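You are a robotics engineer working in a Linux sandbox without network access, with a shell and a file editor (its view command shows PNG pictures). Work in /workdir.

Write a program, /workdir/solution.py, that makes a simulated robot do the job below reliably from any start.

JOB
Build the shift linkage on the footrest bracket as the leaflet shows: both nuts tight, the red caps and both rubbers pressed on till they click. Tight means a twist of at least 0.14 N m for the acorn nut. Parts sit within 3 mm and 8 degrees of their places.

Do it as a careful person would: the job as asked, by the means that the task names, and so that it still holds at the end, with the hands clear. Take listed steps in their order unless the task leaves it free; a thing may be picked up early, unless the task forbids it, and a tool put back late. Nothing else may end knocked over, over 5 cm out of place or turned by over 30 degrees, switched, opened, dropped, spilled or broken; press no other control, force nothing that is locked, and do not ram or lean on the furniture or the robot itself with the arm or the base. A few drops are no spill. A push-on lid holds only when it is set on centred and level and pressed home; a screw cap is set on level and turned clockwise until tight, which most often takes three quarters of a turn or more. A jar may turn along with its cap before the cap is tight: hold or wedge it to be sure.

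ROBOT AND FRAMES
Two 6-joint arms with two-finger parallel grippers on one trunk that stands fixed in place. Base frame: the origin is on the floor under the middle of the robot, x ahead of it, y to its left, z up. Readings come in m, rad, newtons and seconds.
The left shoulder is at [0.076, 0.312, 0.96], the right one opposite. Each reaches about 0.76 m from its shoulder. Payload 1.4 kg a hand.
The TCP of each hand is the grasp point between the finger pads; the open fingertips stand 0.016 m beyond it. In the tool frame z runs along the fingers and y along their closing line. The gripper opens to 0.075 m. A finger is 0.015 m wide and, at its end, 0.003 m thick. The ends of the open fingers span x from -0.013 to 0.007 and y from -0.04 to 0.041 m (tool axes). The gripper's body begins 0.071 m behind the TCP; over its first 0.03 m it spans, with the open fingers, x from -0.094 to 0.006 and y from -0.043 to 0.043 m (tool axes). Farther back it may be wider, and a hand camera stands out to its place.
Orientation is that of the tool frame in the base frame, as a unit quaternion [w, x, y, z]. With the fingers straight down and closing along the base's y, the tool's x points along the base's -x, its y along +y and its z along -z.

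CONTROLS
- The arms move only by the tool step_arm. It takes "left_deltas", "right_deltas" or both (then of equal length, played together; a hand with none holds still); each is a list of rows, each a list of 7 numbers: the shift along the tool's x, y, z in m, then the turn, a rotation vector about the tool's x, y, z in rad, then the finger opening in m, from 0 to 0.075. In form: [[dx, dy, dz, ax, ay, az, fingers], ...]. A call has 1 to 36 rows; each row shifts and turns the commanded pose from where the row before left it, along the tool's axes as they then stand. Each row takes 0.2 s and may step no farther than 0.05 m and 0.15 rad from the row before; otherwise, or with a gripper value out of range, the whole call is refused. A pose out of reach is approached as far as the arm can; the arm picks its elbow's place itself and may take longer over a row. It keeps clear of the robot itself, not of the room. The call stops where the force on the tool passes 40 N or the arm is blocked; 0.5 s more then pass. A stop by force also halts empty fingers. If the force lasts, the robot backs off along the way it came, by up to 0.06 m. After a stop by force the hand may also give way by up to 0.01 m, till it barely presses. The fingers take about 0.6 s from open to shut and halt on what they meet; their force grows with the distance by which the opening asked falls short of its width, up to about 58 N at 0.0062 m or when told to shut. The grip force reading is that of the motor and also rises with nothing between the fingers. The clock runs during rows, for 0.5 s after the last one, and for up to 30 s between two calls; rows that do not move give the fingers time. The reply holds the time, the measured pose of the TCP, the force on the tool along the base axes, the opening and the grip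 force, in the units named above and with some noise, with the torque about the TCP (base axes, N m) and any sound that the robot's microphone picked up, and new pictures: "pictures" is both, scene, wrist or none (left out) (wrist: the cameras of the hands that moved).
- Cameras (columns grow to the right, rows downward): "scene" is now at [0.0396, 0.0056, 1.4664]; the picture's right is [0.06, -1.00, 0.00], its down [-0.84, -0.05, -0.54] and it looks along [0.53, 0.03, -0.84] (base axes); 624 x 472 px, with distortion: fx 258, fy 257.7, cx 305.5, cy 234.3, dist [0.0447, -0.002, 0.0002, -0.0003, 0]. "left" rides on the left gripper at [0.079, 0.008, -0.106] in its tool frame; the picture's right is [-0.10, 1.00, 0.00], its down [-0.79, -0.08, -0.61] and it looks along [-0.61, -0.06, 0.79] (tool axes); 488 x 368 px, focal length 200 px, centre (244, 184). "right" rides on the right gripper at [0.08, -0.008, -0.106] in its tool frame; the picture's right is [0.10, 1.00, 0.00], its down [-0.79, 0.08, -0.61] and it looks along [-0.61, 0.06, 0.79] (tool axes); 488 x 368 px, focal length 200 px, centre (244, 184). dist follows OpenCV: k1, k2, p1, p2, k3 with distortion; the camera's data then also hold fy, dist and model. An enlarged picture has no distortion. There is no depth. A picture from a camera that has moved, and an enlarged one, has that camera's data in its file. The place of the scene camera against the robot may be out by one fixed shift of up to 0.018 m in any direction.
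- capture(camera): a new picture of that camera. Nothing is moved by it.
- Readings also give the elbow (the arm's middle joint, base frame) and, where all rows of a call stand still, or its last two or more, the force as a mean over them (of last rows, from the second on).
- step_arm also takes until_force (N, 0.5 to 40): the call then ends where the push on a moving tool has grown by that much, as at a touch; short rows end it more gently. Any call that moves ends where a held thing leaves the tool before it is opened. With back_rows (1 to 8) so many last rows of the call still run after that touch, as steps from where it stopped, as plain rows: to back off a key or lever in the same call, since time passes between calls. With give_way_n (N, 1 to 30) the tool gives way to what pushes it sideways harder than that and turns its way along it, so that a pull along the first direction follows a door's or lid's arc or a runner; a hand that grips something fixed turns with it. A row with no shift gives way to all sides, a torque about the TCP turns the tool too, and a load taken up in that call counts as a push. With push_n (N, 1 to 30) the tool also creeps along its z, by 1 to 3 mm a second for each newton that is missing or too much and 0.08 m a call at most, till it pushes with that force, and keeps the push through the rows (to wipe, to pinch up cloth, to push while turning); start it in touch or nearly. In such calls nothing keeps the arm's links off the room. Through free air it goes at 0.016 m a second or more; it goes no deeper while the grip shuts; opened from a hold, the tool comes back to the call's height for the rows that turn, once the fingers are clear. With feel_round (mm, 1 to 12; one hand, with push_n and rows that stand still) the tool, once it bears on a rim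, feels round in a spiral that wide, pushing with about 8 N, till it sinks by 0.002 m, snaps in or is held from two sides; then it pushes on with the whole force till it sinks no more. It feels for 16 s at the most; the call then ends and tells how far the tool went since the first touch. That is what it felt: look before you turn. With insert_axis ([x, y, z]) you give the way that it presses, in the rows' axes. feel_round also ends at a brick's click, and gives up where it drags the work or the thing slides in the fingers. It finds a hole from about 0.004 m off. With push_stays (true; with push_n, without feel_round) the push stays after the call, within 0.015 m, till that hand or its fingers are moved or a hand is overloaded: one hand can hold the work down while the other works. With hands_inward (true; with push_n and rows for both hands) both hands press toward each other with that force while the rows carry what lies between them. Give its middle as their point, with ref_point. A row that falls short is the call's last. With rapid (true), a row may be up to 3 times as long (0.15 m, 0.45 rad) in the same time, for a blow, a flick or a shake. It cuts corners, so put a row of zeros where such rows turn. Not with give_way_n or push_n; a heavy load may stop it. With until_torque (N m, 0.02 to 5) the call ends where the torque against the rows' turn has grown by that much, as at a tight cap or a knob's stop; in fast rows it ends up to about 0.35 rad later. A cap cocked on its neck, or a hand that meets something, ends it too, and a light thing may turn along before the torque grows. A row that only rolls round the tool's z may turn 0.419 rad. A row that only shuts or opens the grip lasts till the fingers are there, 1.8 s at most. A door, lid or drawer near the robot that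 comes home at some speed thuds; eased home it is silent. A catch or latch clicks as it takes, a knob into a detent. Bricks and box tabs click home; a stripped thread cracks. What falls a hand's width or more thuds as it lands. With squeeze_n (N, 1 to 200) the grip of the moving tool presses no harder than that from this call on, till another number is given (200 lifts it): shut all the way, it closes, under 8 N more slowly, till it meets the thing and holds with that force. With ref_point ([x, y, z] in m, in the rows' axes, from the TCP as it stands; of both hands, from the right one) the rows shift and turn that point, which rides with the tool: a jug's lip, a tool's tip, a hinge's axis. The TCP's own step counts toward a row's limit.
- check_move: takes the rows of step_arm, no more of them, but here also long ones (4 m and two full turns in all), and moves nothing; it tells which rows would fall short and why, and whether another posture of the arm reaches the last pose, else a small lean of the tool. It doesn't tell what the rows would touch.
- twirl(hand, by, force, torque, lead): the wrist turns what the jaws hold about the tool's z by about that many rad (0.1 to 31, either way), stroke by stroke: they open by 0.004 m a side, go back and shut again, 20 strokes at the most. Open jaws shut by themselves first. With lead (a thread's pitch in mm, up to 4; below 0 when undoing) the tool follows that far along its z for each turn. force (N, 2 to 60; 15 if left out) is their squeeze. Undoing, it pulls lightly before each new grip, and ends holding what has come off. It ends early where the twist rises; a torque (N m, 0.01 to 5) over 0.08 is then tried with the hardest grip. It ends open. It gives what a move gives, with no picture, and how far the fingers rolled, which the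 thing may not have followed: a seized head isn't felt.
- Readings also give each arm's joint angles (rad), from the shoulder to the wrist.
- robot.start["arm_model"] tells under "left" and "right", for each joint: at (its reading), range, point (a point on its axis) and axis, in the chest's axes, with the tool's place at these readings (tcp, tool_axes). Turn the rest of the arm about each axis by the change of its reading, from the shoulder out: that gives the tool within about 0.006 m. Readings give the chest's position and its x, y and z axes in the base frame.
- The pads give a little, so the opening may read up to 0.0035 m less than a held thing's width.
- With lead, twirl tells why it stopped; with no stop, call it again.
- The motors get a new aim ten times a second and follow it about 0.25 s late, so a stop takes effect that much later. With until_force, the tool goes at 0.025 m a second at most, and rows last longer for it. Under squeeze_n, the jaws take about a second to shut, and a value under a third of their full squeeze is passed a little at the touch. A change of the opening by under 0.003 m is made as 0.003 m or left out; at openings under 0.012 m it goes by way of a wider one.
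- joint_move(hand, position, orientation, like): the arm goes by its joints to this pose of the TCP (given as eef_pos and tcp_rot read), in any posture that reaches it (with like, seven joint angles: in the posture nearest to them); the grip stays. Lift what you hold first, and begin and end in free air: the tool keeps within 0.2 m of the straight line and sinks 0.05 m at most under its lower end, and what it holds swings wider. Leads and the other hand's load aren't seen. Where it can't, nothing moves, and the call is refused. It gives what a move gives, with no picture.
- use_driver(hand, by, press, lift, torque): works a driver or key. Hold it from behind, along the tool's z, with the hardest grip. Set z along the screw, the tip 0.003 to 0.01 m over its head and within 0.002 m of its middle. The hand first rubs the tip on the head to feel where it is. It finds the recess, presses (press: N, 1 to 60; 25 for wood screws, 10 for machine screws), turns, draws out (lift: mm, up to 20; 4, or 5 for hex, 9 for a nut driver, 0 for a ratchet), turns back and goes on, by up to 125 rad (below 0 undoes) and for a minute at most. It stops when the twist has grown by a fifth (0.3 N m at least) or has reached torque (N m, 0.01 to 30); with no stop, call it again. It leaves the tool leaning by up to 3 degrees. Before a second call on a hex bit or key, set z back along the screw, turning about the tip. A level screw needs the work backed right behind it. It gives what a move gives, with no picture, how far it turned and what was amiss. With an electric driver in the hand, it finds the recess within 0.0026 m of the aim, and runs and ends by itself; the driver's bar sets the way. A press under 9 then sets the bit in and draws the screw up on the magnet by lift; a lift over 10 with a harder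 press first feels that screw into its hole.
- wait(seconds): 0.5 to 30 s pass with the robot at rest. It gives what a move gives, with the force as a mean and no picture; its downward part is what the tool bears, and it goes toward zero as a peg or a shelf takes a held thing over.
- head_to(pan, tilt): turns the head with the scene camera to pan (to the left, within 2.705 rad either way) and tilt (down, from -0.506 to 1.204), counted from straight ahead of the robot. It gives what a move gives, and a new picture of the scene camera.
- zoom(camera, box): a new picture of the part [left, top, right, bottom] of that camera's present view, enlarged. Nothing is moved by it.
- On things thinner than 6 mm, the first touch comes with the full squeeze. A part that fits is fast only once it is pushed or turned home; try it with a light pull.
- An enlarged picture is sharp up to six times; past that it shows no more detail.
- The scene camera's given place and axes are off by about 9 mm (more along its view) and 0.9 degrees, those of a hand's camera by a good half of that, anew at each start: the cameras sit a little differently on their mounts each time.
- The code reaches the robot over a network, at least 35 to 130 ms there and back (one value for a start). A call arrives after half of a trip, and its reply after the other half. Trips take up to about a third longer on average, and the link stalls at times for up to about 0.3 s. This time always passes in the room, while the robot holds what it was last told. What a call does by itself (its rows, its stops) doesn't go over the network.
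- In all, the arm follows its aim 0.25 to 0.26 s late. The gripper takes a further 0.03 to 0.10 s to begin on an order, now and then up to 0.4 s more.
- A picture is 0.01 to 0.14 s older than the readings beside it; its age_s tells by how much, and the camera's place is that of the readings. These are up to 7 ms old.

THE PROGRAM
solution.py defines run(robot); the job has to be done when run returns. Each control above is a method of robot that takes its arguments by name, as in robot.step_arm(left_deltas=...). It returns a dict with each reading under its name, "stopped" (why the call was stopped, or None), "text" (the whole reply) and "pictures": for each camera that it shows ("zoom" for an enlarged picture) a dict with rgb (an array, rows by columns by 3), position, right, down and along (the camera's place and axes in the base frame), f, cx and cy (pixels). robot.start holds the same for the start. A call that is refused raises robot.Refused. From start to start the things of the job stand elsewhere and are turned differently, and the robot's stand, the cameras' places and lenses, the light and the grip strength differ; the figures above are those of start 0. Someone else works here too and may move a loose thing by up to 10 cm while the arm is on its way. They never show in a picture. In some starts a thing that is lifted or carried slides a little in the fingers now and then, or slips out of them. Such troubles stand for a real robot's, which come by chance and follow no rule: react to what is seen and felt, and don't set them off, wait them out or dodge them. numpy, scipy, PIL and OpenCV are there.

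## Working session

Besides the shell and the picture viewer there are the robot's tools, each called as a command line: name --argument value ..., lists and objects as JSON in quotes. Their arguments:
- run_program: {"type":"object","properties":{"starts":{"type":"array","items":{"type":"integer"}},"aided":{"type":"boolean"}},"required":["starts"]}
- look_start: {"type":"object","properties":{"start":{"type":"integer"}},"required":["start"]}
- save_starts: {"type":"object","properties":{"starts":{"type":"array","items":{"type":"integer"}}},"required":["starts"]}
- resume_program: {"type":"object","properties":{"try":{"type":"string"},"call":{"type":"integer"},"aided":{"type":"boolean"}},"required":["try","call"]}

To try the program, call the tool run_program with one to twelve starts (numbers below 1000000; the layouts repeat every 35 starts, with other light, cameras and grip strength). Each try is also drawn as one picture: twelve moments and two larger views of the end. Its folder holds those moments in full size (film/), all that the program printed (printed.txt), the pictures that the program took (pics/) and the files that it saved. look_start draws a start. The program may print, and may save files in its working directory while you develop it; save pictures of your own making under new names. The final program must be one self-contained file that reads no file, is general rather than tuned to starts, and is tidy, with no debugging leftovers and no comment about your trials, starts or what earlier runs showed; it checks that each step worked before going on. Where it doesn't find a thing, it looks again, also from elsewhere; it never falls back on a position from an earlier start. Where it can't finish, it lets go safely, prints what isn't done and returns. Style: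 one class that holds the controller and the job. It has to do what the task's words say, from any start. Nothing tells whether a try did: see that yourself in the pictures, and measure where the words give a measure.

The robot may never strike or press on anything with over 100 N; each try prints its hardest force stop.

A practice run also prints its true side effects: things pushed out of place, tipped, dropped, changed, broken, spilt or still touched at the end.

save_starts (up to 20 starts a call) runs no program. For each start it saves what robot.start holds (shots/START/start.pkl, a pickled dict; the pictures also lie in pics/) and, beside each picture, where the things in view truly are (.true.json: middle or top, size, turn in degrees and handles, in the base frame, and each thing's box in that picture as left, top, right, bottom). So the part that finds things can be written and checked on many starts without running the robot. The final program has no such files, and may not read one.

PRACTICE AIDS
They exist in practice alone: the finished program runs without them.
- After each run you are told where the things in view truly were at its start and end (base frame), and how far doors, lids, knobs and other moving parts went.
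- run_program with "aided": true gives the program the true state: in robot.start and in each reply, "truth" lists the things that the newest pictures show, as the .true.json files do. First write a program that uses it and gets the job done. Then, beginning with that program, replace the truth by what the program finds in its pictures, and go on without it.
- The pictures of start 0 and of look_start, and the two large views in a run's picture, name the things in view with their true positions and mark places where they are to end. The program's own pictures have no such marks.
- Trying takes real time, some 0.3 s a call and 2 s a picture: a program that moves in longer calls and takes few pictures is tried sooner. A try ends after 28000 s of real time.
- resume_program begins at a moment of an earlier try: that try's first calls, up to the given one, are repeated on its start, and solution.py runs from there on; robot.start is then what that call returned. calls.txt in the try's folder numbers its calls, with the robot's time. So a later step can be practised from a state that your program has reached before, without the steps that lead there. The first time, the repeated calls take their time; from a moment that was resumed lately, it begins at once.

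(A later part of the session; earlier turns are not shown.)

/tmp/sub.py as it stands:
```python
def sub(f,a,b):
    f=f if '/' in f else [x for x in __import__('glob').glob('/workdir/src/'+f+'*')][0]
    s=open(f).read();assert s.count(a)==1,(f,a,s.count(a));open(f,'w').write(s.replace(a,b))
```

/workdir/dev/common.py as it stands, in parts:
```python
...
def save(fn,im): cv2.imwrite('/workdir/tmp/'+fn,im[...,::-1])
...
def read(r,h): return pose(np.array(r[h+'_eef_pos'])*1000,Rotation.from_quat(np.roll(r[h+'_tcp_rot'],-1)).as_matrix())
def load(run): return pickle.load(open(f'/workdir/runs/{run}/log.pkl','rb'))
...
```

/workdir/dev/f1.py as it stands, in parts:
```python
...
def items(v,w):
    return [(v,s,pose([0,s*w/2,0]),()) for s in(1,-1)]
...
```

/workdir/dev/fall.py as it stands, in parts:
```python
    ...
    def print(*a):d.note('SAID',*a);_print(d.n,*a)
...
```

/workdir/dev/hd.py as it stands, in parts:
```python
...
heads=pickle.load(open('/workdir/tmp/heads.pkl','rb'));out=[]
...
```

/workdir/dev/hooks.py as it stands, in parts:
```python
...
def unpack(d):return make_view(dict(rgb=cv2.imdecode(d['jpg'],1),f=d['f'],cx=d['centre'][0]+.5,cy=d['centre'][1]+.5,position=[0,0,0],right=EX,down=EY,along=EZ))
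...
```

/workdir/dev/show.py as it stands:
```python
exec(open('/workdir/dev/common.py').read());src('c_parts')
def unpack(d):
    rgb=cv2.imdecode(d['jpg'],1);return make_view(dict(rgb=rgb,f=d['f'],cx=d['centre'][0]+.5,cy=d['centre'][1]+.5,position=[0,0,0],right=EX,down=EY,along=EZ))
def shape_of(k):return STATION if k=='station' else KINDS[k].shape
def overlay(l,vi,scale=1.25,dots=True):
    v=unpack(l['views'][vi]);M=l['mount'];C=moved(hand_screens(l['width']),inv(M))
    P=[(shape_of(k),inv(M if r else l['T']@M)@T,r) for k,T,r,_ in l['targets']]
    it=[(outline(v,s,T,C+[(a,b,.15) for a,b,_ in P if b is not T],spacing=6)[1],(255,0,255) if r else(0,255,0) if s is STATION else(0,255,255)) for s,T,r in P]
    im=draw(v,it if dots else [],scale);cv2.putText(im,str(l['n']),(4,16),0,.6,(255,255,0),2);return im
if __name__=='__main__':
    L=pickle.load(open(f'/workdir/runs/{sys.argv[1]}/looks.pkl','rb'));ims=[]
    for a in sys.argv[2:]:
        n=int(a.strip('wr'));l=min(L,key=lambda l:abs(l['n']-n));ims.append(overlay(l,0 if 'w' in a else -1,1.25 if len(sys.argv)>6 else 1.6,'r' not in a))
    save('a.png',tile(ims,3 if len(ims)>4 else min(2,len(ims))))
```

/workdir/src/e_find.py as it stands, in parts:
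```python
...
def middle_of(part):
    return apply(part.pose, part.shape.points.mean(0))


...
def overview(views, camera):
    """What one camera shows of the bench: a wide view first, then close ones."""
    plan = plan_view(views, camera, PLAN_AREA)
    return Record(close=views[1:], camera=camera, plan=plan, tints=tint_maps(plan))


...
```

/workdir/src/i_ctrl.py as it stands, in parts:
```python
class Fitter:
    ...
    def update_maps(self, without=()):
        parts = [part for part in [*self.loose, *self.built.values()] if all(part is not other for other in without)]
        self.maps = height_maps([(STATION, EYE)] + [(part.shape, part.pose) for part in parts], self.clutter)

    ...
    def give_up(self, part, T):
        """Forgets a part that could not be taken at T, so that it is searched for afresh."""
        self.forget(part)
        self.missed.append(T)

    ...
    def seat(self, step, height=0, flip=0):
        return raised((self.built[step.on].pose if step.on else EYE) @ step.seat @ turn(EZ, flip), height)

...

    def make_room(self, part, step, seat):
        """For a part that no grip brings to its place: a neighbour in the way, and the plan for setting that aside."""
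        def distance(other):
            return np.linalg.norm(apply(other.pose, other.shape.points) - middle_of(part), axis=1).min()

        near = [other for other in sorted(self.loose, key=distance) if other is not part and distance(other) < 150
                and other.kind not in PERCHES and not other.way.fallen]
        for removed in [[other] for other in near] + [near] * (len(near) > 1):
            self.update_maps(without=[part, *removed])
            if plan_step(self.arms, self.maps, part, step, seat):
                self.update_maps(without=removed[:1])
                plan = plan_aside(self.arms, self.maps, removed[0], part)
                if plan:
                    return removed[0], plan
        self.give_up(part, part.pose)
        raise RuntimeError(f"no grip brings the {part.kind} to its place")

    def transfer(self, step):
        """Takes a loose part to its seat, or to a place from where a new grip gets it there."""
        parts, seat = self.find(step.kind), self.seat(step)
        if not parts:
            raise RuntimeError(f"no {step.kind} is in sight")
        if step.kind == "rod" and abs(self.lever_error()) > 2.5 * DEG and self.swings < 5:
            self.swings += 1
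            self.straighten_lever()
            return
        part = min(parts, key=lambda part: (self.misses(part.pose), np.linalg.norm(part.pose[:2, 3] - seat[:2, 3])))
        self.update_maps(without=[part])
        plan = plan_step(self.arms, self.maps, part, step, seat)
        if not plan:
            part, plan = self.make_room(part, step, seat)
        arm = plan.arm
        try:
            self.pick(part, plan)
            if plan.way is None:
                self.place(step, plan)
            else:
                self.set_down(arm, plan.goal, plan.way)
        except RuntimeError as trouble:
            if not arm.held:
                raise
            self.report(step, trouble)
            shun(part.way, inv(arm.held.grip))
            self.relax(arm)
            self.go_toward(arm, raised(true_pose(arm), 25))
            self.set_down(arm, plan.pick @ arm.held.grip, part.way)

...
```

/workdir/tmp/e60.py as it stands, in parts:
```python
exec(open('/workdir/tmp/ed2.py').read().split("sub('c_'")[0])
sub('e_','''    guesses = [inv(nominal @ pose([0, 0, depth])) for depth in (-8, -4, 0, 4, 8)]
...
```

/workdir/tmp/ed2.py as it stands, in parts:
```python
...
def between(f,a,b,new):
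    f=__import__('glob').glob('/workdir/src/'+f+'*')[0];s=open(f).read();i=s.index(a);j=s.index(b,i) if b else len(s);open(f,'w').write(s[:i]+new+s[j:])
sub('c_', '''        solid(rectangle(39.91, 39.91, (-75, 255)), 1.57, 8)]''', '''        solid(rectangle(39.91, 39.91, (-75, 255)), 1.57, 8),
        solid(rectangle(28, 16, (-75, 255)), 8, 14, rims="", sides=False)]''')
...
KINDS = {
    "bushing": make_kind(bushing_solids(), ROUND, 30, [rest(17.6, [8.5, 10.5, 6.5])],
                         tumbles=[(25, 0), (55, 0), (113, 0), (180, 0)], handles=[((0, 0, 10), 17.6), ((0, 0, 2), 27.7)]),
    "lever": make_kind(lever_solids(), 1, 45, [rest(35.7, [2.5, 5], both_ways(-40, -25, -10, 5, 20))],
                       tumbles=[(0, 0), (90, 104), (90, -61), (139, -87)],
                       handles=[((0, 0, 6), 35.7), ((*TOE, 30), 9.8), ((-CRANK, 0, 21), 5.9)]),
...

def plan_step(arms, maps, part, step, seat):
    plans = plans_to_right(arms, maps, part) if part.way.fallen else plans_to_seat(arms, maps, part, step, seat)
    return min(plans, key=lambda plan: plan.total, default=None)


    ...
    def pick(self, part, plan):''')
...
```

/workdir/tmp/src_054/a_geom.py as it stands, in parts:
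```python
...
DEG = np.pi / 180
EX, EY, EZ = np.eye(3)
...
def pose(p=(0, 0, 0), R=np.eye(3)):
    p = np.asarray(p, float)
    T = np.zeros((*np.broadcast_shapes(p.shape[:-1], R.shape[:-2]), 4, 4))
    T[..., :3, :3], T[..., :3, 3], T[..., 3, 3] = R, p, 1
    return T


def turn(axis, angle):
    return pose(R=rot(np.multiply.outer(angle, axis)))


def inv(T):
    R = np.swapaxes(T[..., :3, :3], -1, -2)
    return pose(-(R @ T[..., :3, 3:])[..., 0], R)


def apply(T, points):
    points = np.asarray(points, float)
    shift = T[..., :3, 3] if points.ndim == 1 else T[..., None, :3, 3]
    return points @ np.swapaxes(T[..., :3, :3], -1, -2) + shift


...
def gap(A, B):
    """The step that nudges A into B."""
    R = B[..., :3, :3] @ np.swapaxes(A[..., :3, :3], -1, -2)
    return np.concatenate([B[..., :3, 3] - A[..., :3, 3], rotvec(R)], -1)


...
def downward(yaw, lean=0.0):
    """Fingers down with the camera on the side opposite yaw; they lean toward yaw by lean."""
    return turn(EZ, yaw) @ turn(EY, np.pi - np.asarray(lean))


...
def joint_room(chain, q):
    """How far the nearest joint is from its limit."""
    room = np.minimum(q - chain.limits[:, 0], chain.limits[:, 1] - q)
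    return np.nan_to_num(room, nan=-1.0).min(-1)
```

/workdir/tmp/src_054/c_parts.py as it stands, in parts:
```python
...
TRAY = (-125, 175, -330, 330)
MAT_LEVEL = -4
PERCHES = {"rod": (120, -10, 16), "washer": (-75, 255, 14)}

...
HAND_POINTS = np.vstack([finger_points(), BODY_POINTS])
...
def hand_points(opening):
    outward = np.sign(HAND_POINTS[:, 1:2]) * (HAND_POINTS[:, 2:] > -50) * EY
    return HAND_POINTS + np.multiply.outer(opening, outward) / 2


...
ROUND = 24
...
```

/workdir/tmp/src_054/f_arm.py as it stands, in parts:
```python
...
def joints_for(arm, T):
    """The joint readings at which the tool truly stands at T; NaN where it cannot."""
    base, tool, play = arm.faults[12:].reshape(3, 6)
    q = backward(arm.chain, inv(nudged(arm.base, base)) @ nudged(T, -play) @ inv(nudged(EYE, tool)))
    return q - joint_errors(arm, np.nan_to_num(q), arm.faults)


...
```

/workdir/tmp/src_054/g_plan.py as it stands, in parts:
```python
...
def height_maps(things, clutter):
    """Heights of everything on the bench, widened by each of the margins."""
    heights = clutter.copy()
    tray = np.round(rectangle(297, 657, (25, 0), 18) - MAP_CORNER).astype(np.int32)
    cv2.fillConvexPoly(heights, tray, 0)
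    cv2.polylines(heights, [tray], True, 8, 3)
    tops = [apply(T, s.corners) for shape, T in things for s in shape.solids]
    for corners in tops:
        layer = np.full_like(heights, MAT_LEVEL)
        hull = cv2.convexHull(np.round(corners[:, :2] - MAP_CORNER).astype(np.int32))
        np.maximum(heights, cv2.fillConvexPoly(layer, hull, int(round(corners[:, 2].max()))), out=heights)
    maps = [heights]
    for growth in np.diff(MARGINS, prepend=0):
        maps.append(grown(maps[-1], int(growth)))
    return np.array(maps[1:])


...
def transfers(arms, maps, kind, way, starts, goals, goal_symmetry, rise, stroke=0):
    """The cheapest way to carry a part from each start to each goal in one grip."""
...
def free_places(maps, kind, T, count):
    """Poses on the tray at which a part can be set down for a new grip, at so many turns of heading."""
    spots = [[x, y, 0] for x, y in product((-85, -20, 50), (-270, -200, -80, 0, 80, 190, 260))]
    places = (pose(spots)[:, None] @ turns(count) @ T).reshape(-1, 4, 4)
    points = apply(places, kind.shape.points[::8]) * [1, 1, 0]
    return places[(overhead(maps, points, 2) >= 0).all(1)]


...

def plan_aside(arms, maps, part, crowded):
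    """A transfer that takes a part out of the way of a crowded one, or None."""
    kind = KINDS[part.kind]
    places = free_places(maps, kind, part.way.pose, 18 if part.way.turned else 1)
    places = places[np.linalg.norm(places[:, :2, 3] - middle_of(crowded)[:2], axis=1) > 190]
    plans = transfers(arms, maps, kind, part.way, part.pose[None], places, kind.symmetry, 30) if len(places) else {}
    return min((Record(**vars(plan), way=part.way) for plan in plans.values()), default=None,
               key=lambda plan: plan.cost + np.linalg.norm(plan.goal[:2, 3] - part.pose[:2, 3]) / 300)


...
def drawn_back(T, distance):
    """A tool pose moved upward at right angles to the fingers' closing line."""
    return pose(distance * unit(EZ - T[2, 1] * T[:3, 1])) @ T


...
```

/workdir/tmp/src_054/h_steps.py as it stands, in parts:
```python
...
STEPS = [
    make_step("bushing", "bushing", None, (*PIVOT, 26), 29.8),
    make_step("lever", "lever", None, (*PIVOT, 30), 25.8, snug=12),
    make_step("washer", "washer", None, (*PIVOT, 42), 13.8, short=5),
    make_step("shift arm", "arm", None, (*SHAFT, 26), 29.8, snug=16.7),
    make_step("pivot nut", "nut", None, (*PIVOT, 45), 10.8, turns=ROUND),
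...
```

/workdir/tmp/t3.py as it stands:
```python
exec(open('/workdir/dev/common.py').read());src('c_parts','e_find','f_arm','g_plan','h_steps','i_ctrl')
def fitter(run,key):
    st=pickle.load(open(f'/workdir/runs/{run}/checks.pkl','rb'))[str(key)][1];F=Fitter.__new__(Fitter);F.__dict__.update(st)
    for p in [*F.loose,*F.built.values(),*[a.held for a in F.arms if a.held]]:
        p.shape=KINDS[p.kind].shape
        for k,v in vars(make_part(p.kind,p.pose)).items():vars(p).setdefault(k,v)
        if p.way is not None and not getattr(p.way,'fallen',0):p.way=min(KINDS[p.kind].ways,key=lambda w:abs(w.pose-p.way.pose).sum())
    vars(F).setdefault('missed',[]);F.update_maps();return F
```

```bash
cd /workdir; export OMP_NUM_THREADS=1; python3 tmp/why.py "054_start21:peg rubber:peg rubber" "054_start22:shaft nut:shaft nut"; cat runs/054_start21/printed.txt | head -30; cat runs/054_start22/printed.txt | head -20; cat src/f_arm.py; ls shots | tr '\n' ' '; ls dev tmp | tr '\n' ' '
```

```text
054_start21:peg rubber:peg rubber [('peg', 192, -246, 14, -96), ('toe', -112, -186, 11, -96)] [459.  85. 720.]
  left of 3888 ik 67 reach 0 free 0 inf
    place ok 66 of 162 0.0
  right of 3888 ik 976 reach 110 free 0 inf
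    lean 52 tip 14.7 z [ 0.39  0.68 -0.62] x [ 0.31 -0.73 -0.61] q3 1.15 worst -8.4 [ 6.  2. 16.] [ 173. -270.   -0.] cost inf
    lean 52 tip 14.6 z [ 0.39  0.68 -0.62] x [ 0.31 -0.73 -0.61] q3 1.15 worst -8.5 [ 6.  2. 16.] [ 174. -258.   -0.] cost inf
    lean 52 tip 14.6 z [ 0.39  0.68 -0.62] x [ 0.31 -0.73 -0.61] q3 1.14 worst -8.5 [ 6.  2. 16.] [ 174. -246.   -1.] cost inf
    lean 31 tip 11.5 z [ 0.5   0.14 -0.85] x [-0.03  0.99  0.15] q3 1.13 worst -8.7 [-5. -2. 16.] [ 173. -274.   -1.] cost inf
    place ok 30 of 162 0.00019311976920683433
054_start22:shaft nut:shaft nut [('rod', 120, -10, 20, 0), ('cap', 154, 182, 8, 0), ('cap', -5, -344, 4, 0), ('peg', 87, -267, 43, 0), ('toe', 48, -188, 10, 160), ('nut', 70, -316, 12, 12)] [498.  33. 741.]
  left of 96 ik 0 reach 0 free 0 inf
    place ok 2 of 16 1.2638940880997107
  right of 96 ik 54 reach 38 free 0 inf
    lean 10 tip 7.0 z [-0.05 -0.16 -0.98] x [ 0.31  0.93 -0.17] q3 0.64 worst -0.1 [-5.  0. 16.] [  81. -327.    8.] cost inf
    lean 30 tip 8.7 z [ 0.16  0.47 -0.87] x [-0.27 -0.82 -0.5 ] q3 0.98 worst -1.3 [ 6. -2. 16.] [  85. -323.    6.] cost inf
    lean 45 tip 10.6 z [ 0.69  0.14 -0.71] x [-0.69 -0.14 -0.71] q3 1.83 worst -1.6 [ 6. -0. 16.] [  73. -330.    6.] cost inf
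    lean 10 tip 6.9 z [ 0.05  0.16 -0.98] x [0.31 0.93 0.17] q3 0.96 worst -2.0 [-5.  0. 16.] [  82. -324.    6.] cost inf
    place ok 6 of 16 0.42215165449864334
270 shift arm: the arm is not where it was seen
325 shift arm: the fingers did not shut on the arm
1287 peg rubber: no grip brings the peg rubber to its place
1295 peg rubber: no grip brings the peg rubber to its place
1303 peg rubber: no grip brings the peg rubber to its place
1311 peg rubber: no grip brings the peg rubber to its place
1319 peg rubber: no grip brings the peg rubber to its place
1327 peg rubber: no grip brings the peg rubber to its place
1335 peg rubber: no grip brings the peg rubber to its place
1343 peg rubber: no grip brings the peg rubber to its place
1390 peg rubber: the fingers did not shut on the peg rubber
1399 peg rubber: no grip brings the peg rubber to its place
1407 peg rubber: no grip brings the peg rubber to its place
1415 peg rubber: no grip brings the peg rubber to its place
1443 peg rubber: the peg rubber is not where it was seen
1469 peg rubber: the peg rubber is not where it was seen
1469 the peg rubber is given up
1470 Not done: peg rubber, toe rubber
2647s real 415s cpu
632 shaft nut: no grip brings the nut to its place
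640 shaft nut: no grip brings the nut to its place
648 shaft nut: no grip brings the nut to its place
656 shaft nut: no grip brings the nut to its place
671 shaft nut: the nut is not where it was seen
680 shaft nut: no grip brings the nut to its place
698 shaft nut: the nut is not where it was seen
724 shaft nut: the nut is not where it was seen
740 shaft nut: the nut is not where it was seen
778 shaft nut: no grip brings the nut to its place
824 shaft nut: no grip brings the nut to its place
870 shaft nut: no nut is in sight
907 shaft nut: no grip brings the nut to its place
953 shaft nut: no nut is in sight
953 the shaft nut is given up
953 Not done: shaft nut, rod, lever's cap, shift arm's cap, peg rubber, toe rubber
1500s real 286s cpu
# ---------------------------------------------------------------- where an arm truly is

# An arm's faults: six joint offsets, six joint sags, and a step each for base, tool and play.
PLAY = np.r_[1.5, 1.5, 1.2, np.full(3, 0.3 * DEG)]
USUAL_FAULTS = np.r_[np.zeros(7), -0.3, -0.6, -0.75, np.zeros(20)] * DEG
FAULT_SPREAD = np.r_[np.array([0.6, 1.2, 1, 2.3, 1.4, 2.3, 0.01, 1, 1, 1, 1, 0.01]) * DEG,
                     12, 12, 12, 0.3 * DEG, 0.3 * DEG, 1.2 * DEG, 1, 1, 1, np.full(3, 0.2 * DEG), PLAY]
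STIFFNESS = np.repeat((80e3, 10e3), 3)  # N mm for each rad by which a joint's aim leads its reading


def make_arm(hand, chain):
    side = 1 if hand == "left" else -1
    return Record(hand=hand, side=side, chain=chain, q=chain.at, base=EYE, mount=None, opening=75, held=None,
                  faults=USUAL_FAULTS.copy(), doubt=np.diag(FAULT_SPREAD ** 2), strain=np.zeros(6), score=0.0,
                  parked=backward(chain, pose([230, side * 500, 1000]) @ downward(side * 0.5)))


def joint_errors(arm, q, faults):
    T, J = forward(arm.chain, q)
    weight = apply(T, [-35, 0, -120]) - T[..., :3, 3]
    load = J[..., 2, :] + J[..., 3, :] * weight[..., 1:2] - J[..., 4, :] * weight[..., :1]
    return faults[..., :6] + faults[..., 6:12] * load / 300


def true_pose(arm, q=None, faults=None):
    q, faults = arm.q if q is None else q, arm.faults if faults is None else faults
    T = forward(arm.chain, q + joint_errors(arm, q, faults))[0]
    return nudged(nudged(arm.base, faults[..., 12:18]) @ T @ nudged(EYE, faults[..., 18:24]), faults[..., 24:])


def joints_for(arm, T):
    """The joint readings at which the tool truly stands at T; NaN where it cannot."""
    base, tool, play = arm.faults[12:].reshape(3, 6)
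    q = backward(arm.chain, inv(nudged(arm.base, base)) @ nudged(T, -play) @ inv(nudged(EYE, tool)))
    return q - joint_errors(arm, np.nan_to_num(q), arm.faults)


def load_slopes(arm, point):
    """The joint torques that make the tool push along, and twist about, the work frame's axes at a point."""
    steps = gap(true_pose(arm) @ pose(point), true_pose(arm, arm.q + np.eye(6) * 1e-3) @ pose(point))
    return steps * 1e3


def strain_for(arm, force, point):
    return load_slopes(arm, point)[:, 2] * -force / STIFFNESS


def aim_depth(arm):
    """How far the joints' aims lie below the tool."""
    return true_pose(arm)[2, 3] - true_pose(arm, arm.q + arm.strain)[2, 3]


def fault_slopes(arm):
    return gap(true_pose(arm), true_pose(arm, faults=arm.faults + np.diag(FAULT_SPREAD) / 100)).T / FAULT_SPREAD * 100


def pose_doubt(arm):
    slopes = fault_slopes(arm)
    return slopes @ arm.doubt @ slopes.T


def note_motion(arm, q):
    """Takes new joint readings; what was known about the play fades as the joints move."""
    travel = abs(q - arm.q).sum()
    if travel > 1e-3:
        keep = np.r_[np.ones(24), np.full(6, 0.96 * np.exp(-travel / 0.8))]
        arm.faults = arm.faults * keep
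        arm.doubt = arm.doubt * np.outer(keep, keep) + np.diag((1 - keep ** 2) * FAULT_SPREAD ** 2)
    arm.q = q


def note_jolt(arm):
    """A change of load may have thrown the joints to the other side of their play."""
    arm.doubt[24:, 24:] += np.diag(PLAY ** 2)


def note_sighting(arm, T, information):
    """A Kalman update of the faults by a tool pose that match has found."""
    before = pose_doubt(arm)
    after = np.linalg.inv(np.linalg.inv(before) + information)
    gain = arm.doubt @ fault_slopes(arm).T @ np.linalg.inv(before)
    arm.faults = arm.faults + gain @ gap(true_pose(arm), T)
    arm.faults[24:] += gap(true_pose(arm), T)
    arm.doubt = arm.doubt - gain @ (before - after) @ gain.T


0 1 10 11 12 13 14 15 16 17 18 19 2 3 4 5 6 7 8 9 dev: base.py build.py bundle.py cmp.py cmp2.py common.py crop.py d1.py drop.py e1.py e2.py e3.py e4.py e5.py e6.py f1.py fall.py ff.py fg.py fp.py fr.py h2.py h3.py h4.py h5.py h6.py h7.py h8.py h9.py hd.py hooks.py k1.py k2.py k3.py k4.py k5.py k6.py k7.py k8.py k9.py lg.py lk.py lv.py lz.py m1.py m2.py m3.py m4.py m5.py m6.py n1.py n2.py n3.py n4.py n5.py p1.py p2.py p3.py probe.py q1.py q2.py q3.py r1.py r2.py refit.py s1.py s2.py show.py st.py steady.py sub.py truth.py vis.py x0.py x1.py x2.py x3.py x4.py x5.py x6.py  tmp: H.pkl a.png a1.png b.png c_parts_old.py caps.pkl e1.py e2.py e51.py e52.py e53.py e60.py ed1.py ed2.py ed3.py ed4.py ed5.py ed6.py ed60.py ed61.py ed62.py ed7.py ed8.py ed9.py fing.pkl first.pkl hands0.pkl hands1.pkl heads.pkl n0.txt n1.txt o0 o0.txt o1 o1.txt o2 o3 obs2.pkl pr.pkl q1.py q10.py q11.py q12.py q13.py q2.py q20.py q21.py q22.py q23.py q24.py q25.py q26.py q27.py q28.py q29.py q3.py q30.py q31.out q31.py q32.py q4.py q5.py q6.py q7.py q8.py q9.py s0.png s1.png s10.png s11.png s12.png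 s13.png s14.png s15.png s16.png s17.png s18.png s19.png s2.png s3.png s4.png s5.png s6.png s7.png s8.png s9.png scene.pkl src_041 src_042 src_043 src_045 src_046 src_047 src_050 src_052 src_053 src_054 t.py t1.py t10.py t11.py t12.py t13.py t14.py t15.py t16.py t2.py t3.py t4.py t5.py t51.py t52.py t53.py t54.py t55.py t6.py t7.py t8.py t9.py taps.pkl why.py 
```

```bash
cd /workdir; export OMP_NUM_THREADS=1; cat > tmp/q33.py <<'E'
__name__='x';exec(open('/workdir/dev/ff.py').read());exec(open('/workdir/tmp/t3.py').read().split('\n',1)[1])
ims=[]
for r in('054_start21','054_start22'):
    H=pickle.load(open(f'/workdir/runs/{r}/heads.pkl','rb'));h=H[0]
    V=[unpack(v) for v in h['views']];sc=overview(V,h['head']);ims.append(np.clip(sc.plan.tones,0,255).astype(np.uint8))
save('a.png',np.hstack(ims))
E
python3 tmp/q33.py
```

```text
(no output)
```

View /workdir/tmp/a.png

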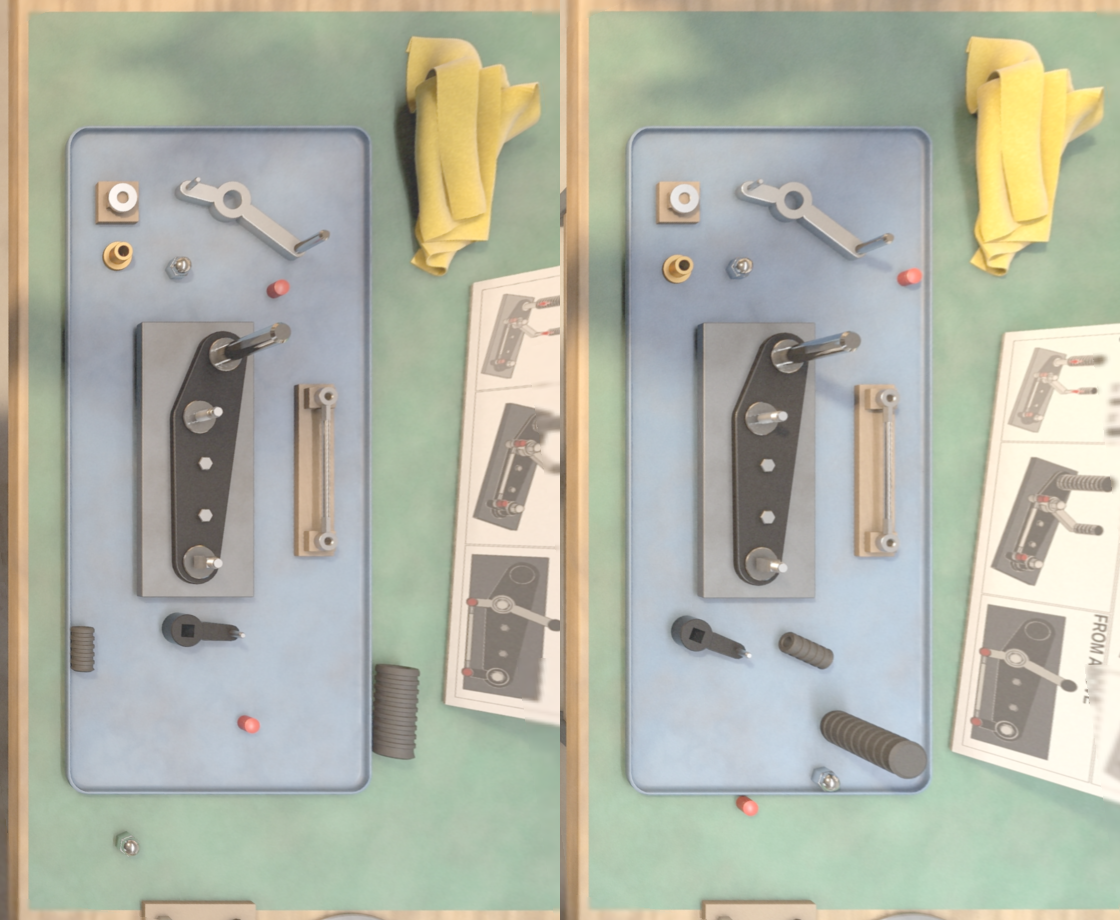

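```bash
cd /workdir; export OMP_NUM_THREADS=1; cat > tmp/q34.py <<'E'
__name__='x';exec(open('/workdir/dev/ff.py').read());exec(open('/workdir/tmp/t3.py').read().split('\n',1)[1])
F=fitter('054_start21','peg rubber');part=F.loose[0];arm=F.arms[1];print(vars(arm.chain).keys());print(middle_of(part),part.pose,arm.faults[:12]/DEG)
print([ (k,v) for k,v in vars(arm.chain).items() if k in('low','high','ranges','range')])
c=middle_of(part)
for roll in(10,15,20,25,30):
  for yaw in(0,180):
    o=[]
    for lean in(-30,-20,-10,0,10,20,30,38,45):
        for dy in(0,):
            T=pose(c)@turn(EZ,-6*DEG)@turn(EY,-roll*DEG)@turn(EZ,90*DEG)@downward(yaw*DEG,lean*DEG)@pose([0,0,-14])
            q=joints_for(arm,np.array([T,drawn_back(T,45)]));o.append(f"{joint_room(arm.chain,q).min():5.2f}/{q[:,2].min():4.2f}")
    print(roll,yaw,*o)
print(q)
E
python3 tmp/q34.py; grep -n "def joint_room" -A6 src/a_geom.py;grep -n "def downward" -A6 src/a_geom.py; cat dev/st.py | head -30
```

```text
dict_keys(['at', 'limits', 'points', 'axes', 'tool', 'wrist'])
[ 192.24 -245.8    14.27] [[  -0.      1.     -0.06  194.75]
 [  -0.     -0.06   -1.   -203.51]
 [  -1.     -0.      0.     14.09]
 [   0.      0.      0.      1.  ]] [ 0.07 -0.19 -0.7  -3.37  0.31  1.1   0.   -0.51 -0.93 -0.47 -0.28  0.  ]
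[]
10 0 -1.00/ nan -1.00/ nan -1.00/ nan -1.00/ nan -1.00/ nan -1.00/ nan -1.00/ nan -1.00/ nan -1.00/ nan
10 180 -1.00/ nan -1.00/ nan -1.00/ nan -1.00/ nan -1.00/ nan -1.00/ nan -1.00/ nan -1.00/ nan -1.00/ nan
15 0 -1.00/ nan -1.00/ nan -1.00/ nan -1.00/ nan -1.00/ nan -1.00/ nan -1.00/ nan  0.33/0.37  0.44/0.48
15 180 -1.00/ nan -1.00/ nan -1.00/ nan -1.00/ nan -1.00/ nan -1.00/ nan -1.00/ nan -1.00/ nan -1.00/ nan
20 0 -1.00/ nan -1.00/ nan -1.00/ nan -1.00/ nan -1.00/ nan  0.50/0.54  0.70/0.73  0.72/0.80  0.70/0.83
20 180  0.37/0.68  0.33/0.73  0.29/0.68  0.23/0.52 -1.00/ nan -1.00/ nan -1.00/ nan -1.00/ nan -1.00/ nan
25 0 -1.00/ nan -1.00/ nan -1.00/ nan -1.00/ nan  0.62/0.65  0.78/0.87  0.74/0.98  0.72/1.02  0.70/1.03
25 180  0.37/0.91  0.33/0.96  0.29/0.95  0.23/0.87  0.17/0.68 -1.00/ nan -1.00/ nan -1.00/ nan -1.00/ nan
30 0 -1.00/ nan -1.00/ nan -1.00/ nan  0.60/0.63  0.81/0.92  0.77/1.08  0.73/1.16  0.71/1.19  0.69/1.19
30 180  0.37/1.07  0.34/1.13  0.29/1.13  0.24/1.07  0.17/0.95  0.08/0.69 -1.00/ nan -1.00/ nan -1.00/ nan
[[0.42  nan  nan  nan 2.47 2.33]
 [0.43  nan  nan  nan 2.47 2.36]]
148:def joint_room(chain, q):
149-    """How far the nearest joint is from its limit."""
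150-    room = np.minimum(q - chain.limits[:, 0], chain.limits[:, 1] - q)
151-    return np.nan_to_num(room, nan=-1.0).min(-1)
152-
153-
87:def downward(yaw, lean=0.0):
88-    """Fingers down with the camera on the side opposite yaw; they lean toward yaw by lean."""
89-    return turn(EZ, yaw) @ turn(EY, np.pi - np.asarray(lean))
90-
91-
92-# ---------------------------------------------------------------- arm kinematics
93-
# st.py RUN : per step: calls, taps, held-part bias near the seat (est - true; along-sight, across, z)
exec(open('/workdir/dev/common.py').read());src('c_parts');import re
def arr(s):return np.array(s.split(),float)
for d in sorted(glob.glob(f'/workdir/runs/{sys.argv[1]}*/log.txt')):
    print(d.split('/')[-2]);rows=[];cur=None
    for l in open(d):
        n=int(l.split()[0]) if l.split()[0].isdigit() else 0
        if m:=re.search(r'PICK (.*?) (left|right) cost (\S+) (\w+) from \[(.*?)\].*place z \[(.*?)\] x \[(.*?)\]',l):
            cur=dict(kind=m[1],hand=m[2][0],n=n,how=m[4],src=arr(m[5]),z=arr(m[6])/10,x=arr(m[7])/10,e=[],taps=0,said='',end=n,place=0);rows.append(cur)
        if not cur:continue
        if 'PLACE' in l:cur['place']=n
        if 'TAP' in l:cur['taps']+=1
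        if 'SAID' in l and not cur['said'] and 'built' not in l:cur['said']=l.split('SAID')[1].strip()[:50]
        if 'BUILT' in l or 'SAID' in l and cur['end']==cur['n']:cur['end']=n
        if m:=re.search(r'held \S+ slid \[(.*?)\] at \[(.*?)\] tilt \[(.*?)\] yaw (\S+) TRUE \[(.*?)\]',l):
            P=arr(m[2]);K=KINDS[cur['kind']].shape.points;t=arr(m[3])*DEG;T=pose(P,rot([-t[1],t[0],0])@rot([0,0,float(m[4])*DEG]))
            if cur['place'] and abs(P[1])<130 and P[2]<112:cur['e'].append(apply(T,(K.max(0)+K.min(0))/2)-arr(m[5]))
    for r in rows:
        o=''
        if r['e']:
            e=np.mean(r['e'][:6],0);s=unit((106*r['z']-79.5*r['x'])*[1,1,0]);o=f"far {e@s:4.1f} side {np.cross(s,e)[2]:4.1f} z {e[2]:4.1f}"
        print(f" {r['n']:4d} {r['kind'][:6]:6s} {r['hand']} {r['how'][0]} from {r['src'][0]:4.0f},{r['src'][1]:4.0f} pick {r['place']-r['n'] if r['place'] else 0:3d} place {r['end']-r['place'] if r['place'] else 0:3d} taps {r['taps']} {o} {r['said']}")
```

```bash
cd /workdir; export OMP_NUM_THREADS=1; cat > tmp/e61.py <<'E'
exec(open('/workdir/tmp/ed2.py').read().split("sub('c_'")[0])
between('g_','def plan_aside(','def plan_step(','''def shallower(way, kind):
    """A way's grips along with shallower ones; those of a lying part are also rolled about it in finer steps."""
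    rolls = np.array([0, -5, 5] if way.lying and kind.symmetry == ROUND else [0]) * DEG
    variants = [(turn(EZ, roll) @ way.grips @ pose(np.outer(way.widths, -share * EZ)), way.costs + cost, way.widths)
                for (share, cost), roll in product(((0, 0), (0.13, 1.5), (0.2, 4)), rolls)]
    return Record(**dict(zip(("grips", "costs", "widths"), map(np.concatenate, zip(*variants)))))


def plan_aside(arms, maps, part, crowded=None):
    """A transfer that takes a part to a free place, out of the way of a crowded one if that is given; or None.

    Failing the usual grips, it takes a shallower one and lets a fingertip come to rest on the tray's rim.
    """
    kind = KINDS[part.kind]
    places = free_places(maps, kind, part.way.pose, 18 if part.way.turned else 1)
    if crowded:
        places = places[np.linalg.norm(places[:, :2, 3] - middle_of(crowded)[:2], axis=1) > 190]
    for way, rim in product((part.way, shallower(part.way, kind)), (RIM_HEIGHT, RIM_HEIGHT - 2)) if len(places) else ():
        lowered = np.where(maps == RIM_HEIGHT, rim, maps)
        plans = transfers(arms, lowered, kind, way, part.pose[None], places, kind.symmetry, 30).values()
        if plans:
            plan = min(plans, key=lambda plan: plan.cost + np.linalg.norm(gap(plan.goal, part.pose)[:2]) / 300)
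            return Record(**vars(plan), way=part.way)
    return None


''')
sub('g_','[tray], True, 8, 3)','[tray], True, RIM_HEIGHT, 3)')
sub('c_','MAT_LEVEL = -4\n','MAT_LEVEL, RIM_HEIGHT = -4, 8\n')
between('i_','    def make_room(','    def transfer(','''    def make_room(self, part, step, seat):
        """For a part that no grip brings to its place: a neighbour in its way or else itself, and a plan to move that."""
        def distance(other):
            return np.linalg.norm(apply(other.pose, other.shape.points) - middle_of(part), axis=1).min()

        near = [other for other in sorted(self.loose, key=distance) if other is not part and distance(other) < 150
                and other.kind not in PERCHES and not other.way.fallen]
        movable = []
        for removed in [[other] for other in near] + [near] * (len(near) > 1):
            self.update_maps(without=[part, *removed])
            if plan_step(self.arms, self.maps, part, step, seat):
                movable.append(removed[0])
        for other in [*movable, part, *(other for other in near if distance(other) < 70)]:
            self.update_maps(without=[other])
            plan = None if other.way.fallen else plan_aside(self.arms, self.maps, other, other is not part and part)
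            if plan:
                return other, plan
        self.give_up(part, part.pose)
        raise RuntimeError(f"no grip brings the {part.kind} to its place")

''')
E
python3 tmp/e61.py
cat > tmp/q35.py <<'E'
__name__='x';exec(open('/workdir/dev/ff.py').read());exec(open('/workdir/tmp/t3.py').read().split('\n',1)[1])
for a in sys.argv[1:]:
    run,key,name=a.split(':');F=fitter(run,key);step=[s for s in STEPS if s.name==name][0];part=[p for p in F.loose if p.kind==step.kind][0];t0=time.time()
    try:p,plan=F.make_room(part,step,F.seat(step))
    except RuntimeError as e:print(e);continue
    print(a,f'{time.time()-t0:.0f}s',p.kind,plan.cost,plan.arm.hand,plan.opening,'z',plan.pick[:3,2],'y',plan.pick[:3,1],'tip',apply(plan.pick,16*EZ),'goal',plan.goal[:3,3],'in part',apply(inv(p.pose)@plan.pick,16*EZ),joints_for(plan.arm,plan.pick))
    print(apply(plan.pick,hand_points(plan.opening)[HAND_POINTS[:,2]==16]))
E
python3 tmp/q35.py "054_start21:peg rubber:peg rubber" "054_start22:shaft nut:shaft nut"; grep -n "PICK washer" -B3 -A45 runs/054_start28/log.txt | cut -c1-230
```

```text
054_start21:peg rubber:peg rubber 1s peg rubber 6.472323283348839 right 48 z [ 0.31  0.6  -0.74] y [-0.94  0.05 -0.34] tip [ 189.86 -259.07   18.71] goal [  93.5 -200.    16.3] in part [-4.38 -1.59 55.77] [ 0.09  1.25  0.78  0.72  0.96 -1.42]
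[[ 211.61 -256.57   29.65]
 [ 213.83 -256.69   30.45]
 [ 166.56 -253.97   13.23]
 [ 164.35 -253.84   12.43]
 [ 212.49 -260.87   26.56]
 [ 214.71 -261.     27.36]
 [ 167.44 -258.27   10.14]
 [ 165.22 -258.15    9.34]
 [ 213.37 -265.18   23.47]
 [ 215.58 -265.3    24.28]
 [ 168.31 -262.58    7.06]
 [ 166.1  -262.45    6.25]]
054_start22:shaft nut:shaft nut 9s nut 1.6100505063388337 right 34 z [ 0.69  0.14 -0.71] y [-0.2   0.98 -0.  ] tip [  74.23 -315.5    10.59] goal [  50. -270.    0.] in part [ 3.85  0.   10.65] [-0.01  0.79  1.83 -0.26  1.42 -0.15]
[[  80.94 -331.49   13.95]
 [  81.42 -333.8    13.95]
 [  74.08 -298.17   13.94]
 [  73.6  -295.85   13.94]
 [  77.22 -332.25   10.15]
 [  77.7  -334.56   10.15]
 [  70.36 -298.93   10.14]
 [  69.88 -296.62   10.14]
 [  73.5  -333.02    6.35]
 [  73.98 -335.33    6.35]
 [  66.64 -299.7     6.34]
 [  66.16 -297.39    6.34]]
156- 218 CHECKPOINT survey218
157- 226 SURVEY rod 1.01 was 1.07 cap 1.84 cap 1.76 peg 1.53 t0.46 arm 1.49 toe 1.64 t0.22 nut 1.48 nut 1.50 lever 0.3
158- 226 TRUTH bus[-5.0 40.0 35.0]t3 lev[13.0 28.0 53.0]t11y0
159: 226 PICK washer left cost 0.62 direct from [-75.3 255.6 13.8] z [0.9 3.3 -9.4] x [-2.4 -9.1 -3.4] place z [3.0 1.7 -9.4] x [-8.1 -4.7 -3.4] open 42.6
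160- 227 step l 13 cmd [123.2 -39.3 -177.2] at [-78.0 253.2 77.5] F [0.8 0.7 -0.2] T [-0.02  0.    0.  ] w 41.5/0   
161- 229     look sc 0.66/734 d [0.4 -1.8 2.8 -0.5 0.5 0.1] aim 0.0 built 0.00 0.00 lv 0.3 washer 0.89 at [-75.3 255.3 14.5] -0.0
162- 230 step l 2 cmd [2.8 1.3 -18.6] at [-76.1 252.2 62.8] F [0.1 0.9 0.3] T [-0.01  0.05 -0.02] w 41.5/0   
163- 232     look sc 0.62/718 d [0.3 -0.3 0.1 0.0 0.1 0.0] aim 1.5 built 0.00 0.00 lv 0.3 washer 0.76 at [-75.1 255.6 14.3] -0.0
164- 233 step l 3 cmd [1.8 1.2 -21.4] at [-75.5 252.3 41.3] F [-0.3 -0.1 1.0] T [ 0.03  0.02 -0.03] w 41.5/0   
165- 235     look sc 0.58/678 d [-0.2 -0.1 -0.1 0.1 -0.1 0.0] aim 1.6 built 0.00 0.00 lv 0.3 washer 0.80 at [-75.4 255.6 14.9] -0.0
166- 236 step l 1 cmd [0.5 0.6 -9.0] at [-76.2 252.3 31.6] F [-0.3 0.8 -0.2] T [-0.03  0.03 -0.01] w 41.5/0   
167- 238     look sc 0.58/639 d [-0.1 -0.2 -0.1 0.1 0.0 0.0] aim 1.1 built 0.00 0.00 lv 0.3 washer 0.82 at [-75.3 256.0 14.7] -0.0
168- 239 step l 3 cmd [0.0 0.0 0.0] at [-76.4 252.4 31.4] F [-0.6 0.6 0.7] T [ 0.02 -0.04  0.01] w 26.8/21 {'squeeze_n': 25}  
169- 241     look sc 0.38/639 d [0.1 -0.0 -0.3 -0.0 0.1 -0.0] aim 1.1 built 0.00 0.00 lv 0.3 washer 0.82 at [-75.2 256.7 14.5] -0.0
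170- 242 step l 6 cmd [-2.0 -0.5 25.2] at [-77.7 252.8 52.7] F [-1.2 0.0 -0.9] T [-0.02 -0.02  0.03] w 26.8/22   
171- 244     look sc 0.44/674 d [-0.4 -0.6 -0.9 -0.3 -0.3 -0.1] aim -2.0 built 0.00 0.00 lv 0.3 held 0.92 slid [0.1 -0.1 -0.1 -0.2 0.4 0.6] at [-76.9 256.3 35.4] tilt [0.5 0.6] yaw -0.5 TRUE [-76.0 255.0 37.0] t1 y-4.0
172- 244 PLACE washer
173- 245 step l 18 cmd [-5.5 -221.0 49.1] at [-5.9 39.1 97.1] F [0.0 0.1 1.1] T [0.04 0.04 0.03] w 26.8/22   
174- 247     look sc 0.79/1423 d [0.1 0.0 -0.3 0.0 -0.1 0.1] aim 0.0 built 1.00 0.71 lv 1.5 held 0.88 slid [0.0 -0.1 -0.1 -0.3 0.3 0.9] at [-1.7 41.4 80.5] tilt [-0.0 -0.8] yaw -45.3 TRUE [-4.0 41.0 83.0] t1 y-48.0
175- 248 step l 3 cmd [-1.3 -1.9 -21.5] at [-8.8 39.0 76.0] F [0.0 1.5 0.3] T [ 0.02  0.02 -0.01] w 26.8/22   
176- 249 step l 1 cmd [-0.1 -0.7 -0.2] at [-9.5 39.2 74.2] F [-0.1 0.1 0.5] T [0.01 0.02 0.04] w 26.8/22   
177- 250 step l 1 cmd [0.3 -0.8 1.0] at [-9.8 39.6 74.2] F [1.1 0.3 -1.4] T [-0.01 -0.01  0.03] w 26.8/22   
178- 251 step l 1 cmd [0.5 -1.0 0.9] at [-10.1 37.9 74.4] F [-0.2 1.1 0.0] T [0.   0.01 0.  ] w 26.8/22   
179- 252 step l 1 cmd [0.6 0.1 0.8] at [-8.9 38.5 74.6] F [-0.6 0.3 0.4] T [0. 0. 0.] w 26.8/22   
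180- 254     look sc 0.76/1255 d [-0.0 -1.0 0.5 -0.0 -0.0 -0.2] aim -3.7 built 0.21 0.56 lv 0.9 held 0.87 slid [0.0 -0.1 -0.1 -0.3 0.3 0.9] at [-5.0 39.5 58.7] tilt [0.2 -0.1] yaw -45.5 TRUE [-7.0 39.0 61.0] t0 y-48.0
181- 255 step l 1 cmd [0.2 0.2 -2.6] at [-8.2 35.4 75.3] F [-1.0 -0.2 0.3] T [-0.03  0.05 -0.04] w 26.8/22   
182- 257     look sc 0.80/1272 d [0.1 1.6 -0.2 0.0 -0.1 0.1] aim -1.0 built 0.37 0.68 lv 1.3 held 0.88 slid [0.0 -0.1 -0.1 -0.3 0.3 0.9] at [-4.0 38.9 58.8] tilt [-0.0 0.1] yaw -45.6 TRUE [-6.0 38.0 61.0] t0 y-48.0
183- 258 step l 1 cmd [-0.5 0.5 -2.6] at [-7.9 37.8 73.1] F [-0.1 -0.2 0.1] T [ 0.    0.   -0.01] w 26.8/22   
184- 260     look sc 0.82/1251 d [-0.4 -0.7 -0.2 -0.0 -0.0 -0.2] aim -0.5 built 0.39 0.69 lv 1.3 held 0.85 slid [0.0 -0.1 -0.1 -0.3 0.3 0.9] at [-4.2 39.1 56.5] tilt [-0.2 0.1] yaw -45.5 TRUE [-6.0 38.0 59.0] t0 y-48.0
185- 261 step l 1 cmd [-0.3 0.4 -2.5] at [-8.3 37.7 70.9] F [0.8 -0.2 0.8] T [0.01 0.02 0.02] w 26.8/22   
186- 263     look sc 0.83/1231 d [-0.0 -0.6 -0.1 -0.1 0.0 -0.0] aim 0.0 built 0.49 0.69 lv 1.3 held 0.84 slid [0.0 -0.1 -0.1 -0.3 0.3 0.9] at [-4.2 39.1 54.5] tilt [-0.3 0.2] yaw -45.5 TRUE [-6.0 38.0 57.0] t0 y-48.0
187- 264 step l 1 cmd [-0.3 0.4 -2.5] at [-8.2 37.1 69.9] F [0.4 1.0 1.8] T [-0.01  0.03 -0.02] w 26.8/22   
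188- 266     look sc 0.82/1235 d [0.3 0.5 -0.0 0.0 -0.0 -0.0] aim 1.6 built 0.44 0.70 lv 1.4 held 0.86 slid [0.0 -0.1 -0.1 -0.3 0.3 0.9] at [-3.8 39.5 53.6] tilt [-0.5 0.2] yaw -45.6 TRUE [-5.0 39.0 56.0] t1 y-48.0
189- 267 step l 1 cmd [-3.0 0.9 -2.0] at [-8.4 38.6 68.4] F [0.9 0.9 1.0] T [-0.02 -0.01  0.02] w 26.8/22   
190- 269     look sc 0.81/1259 d [0.3 -0.0 0.1 -0.0 -0.0 -0.0] aim 2.1 built 0.45 0.69 lv 1.3 held 0.89 slid [0.0 -0.1 -0.1 -0.3 0.3 0.9] at [-3.9 40.6 52.2] tilt [-0.5 -0.1] yaw -45.6 TRUE [-6.0 40.0 54.0] t1 y-48.0
191- 270 step l 1 cmd [-2.8 0.2 -2.0] at [-8.4 38.3 65.9] F [-0.8 0.0 -0.5] T [-0.01 -0.01  0.  ] w 26.8/22   
192- 272     look sc 0.80/1241 d [0.2 0.5 -0.1 0.1 -0.1 0.1] aim 1.5 built 0.41 0.69 lv 1.3 held 0.84 slid [0.0 -0.1 -0.1 -0.3 0.3 0.9] at [-4.1 40.9 49.5] tilt [-0.3 -0.2] yaw -45.5 TRUE [-6.0 40.0 52.0] t1 y-48.0
193- 272 TAP 4 True [0.9 0.9 -6.3]
194- 273 step l 1 cmd [-0.3 -0.6 -2.5] at [-8.2 39.0 64.5] F [0.6 0.0 0.3] T [0.03 0.   0.01] w 26.8/21   
195- 275     look sc 0.79/1247 d [0.0 -0.2 0.1 0.1 -0.0 -0.1] aim 2.6 built 0.42 0.63 lv 1.5 held 0.90 slid [0.0 -0.1 -0.1 -0.3 0.3 0.9] at [-4.1 40.9 48.3] tilt [-0.2 -0.3] yaw -45.5 TRUE [-6.0 40.0 50.0] t1 y-48.0
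196- 276 step l 1 cmd [-0.3 -0.6 -2.0] at [-8.4 38.2 64.5] F [0.8 0.3 2.1] T [0.03 0.01 0.01] w 26.8/21   
197- 278     look sc 0.79/1254 d [0.2 0.5 -0.0 -0.0 0.1 0.1] aim 4.4 built 0.39 0.65 lv 1.2 held 0.90 slid [0.0 -0.1 -0.1 -0.3 0.3 0.9] at [-4.1 40.9 48.1] tilt [-0.2 -0.3] yaw -45.5 TRUE [-6.0 40.0 50.0] t1 y-48.0
198- 279 step l 1 cmd [-0.3 -0.6 -2.0] at [-7.8 39.4 62.4] F [1.9 -0.6 2.3] T [0.01 0.05 0.04] w 26.8/22   
199- 281     look sc 0.78/1244 d [-0.4 -0.4 -0.0 -0.1 0.0 -0.1] aim 4.3 built 0.45 0.66 lv 1.2 held 0.88 slid [0.0 -0.1 -0.1 -0.3 0.3 0.9] at [-4.1 41.0 46.1] tilt [-0.3 -0.2] yaw -45.5 TRUE [-6.0 40.0 48.0] t1 y-48.0
200- 282 step l 3 cmd [8.1 1.5 4.6] at [-7.8 39.6 62.2] F [-1.0 -0.4 1.4] T [ 0.03  0.   -0.02] w 26.8/22   
201- 283 step l 2 cmd [0.0 0.0 0.0] at [-7.8 39.1 61.6] F [0.1 -0.5 0.1] T [ 0.01  0.   -0.01] w 36.9/0   
202- 284 step l 9 cmd [-3.5 1.9 40.1] at [-10.3 40.7 97.3] F [-0.7 1.0 -0.7] T [0.   0.02 0.01] w 36.9/0   
203- 286     look sc 0.79/1466 d [-0.6 -0.6 -0.2 -0.0 -0.0 -0.2] aim -5.1 built 0.36 0.64 0.63 lv 1.5
204- 286 BUILT washer 0.63 [0.0 0.0 0.0 -0.0 0.0 -45.1] True
```

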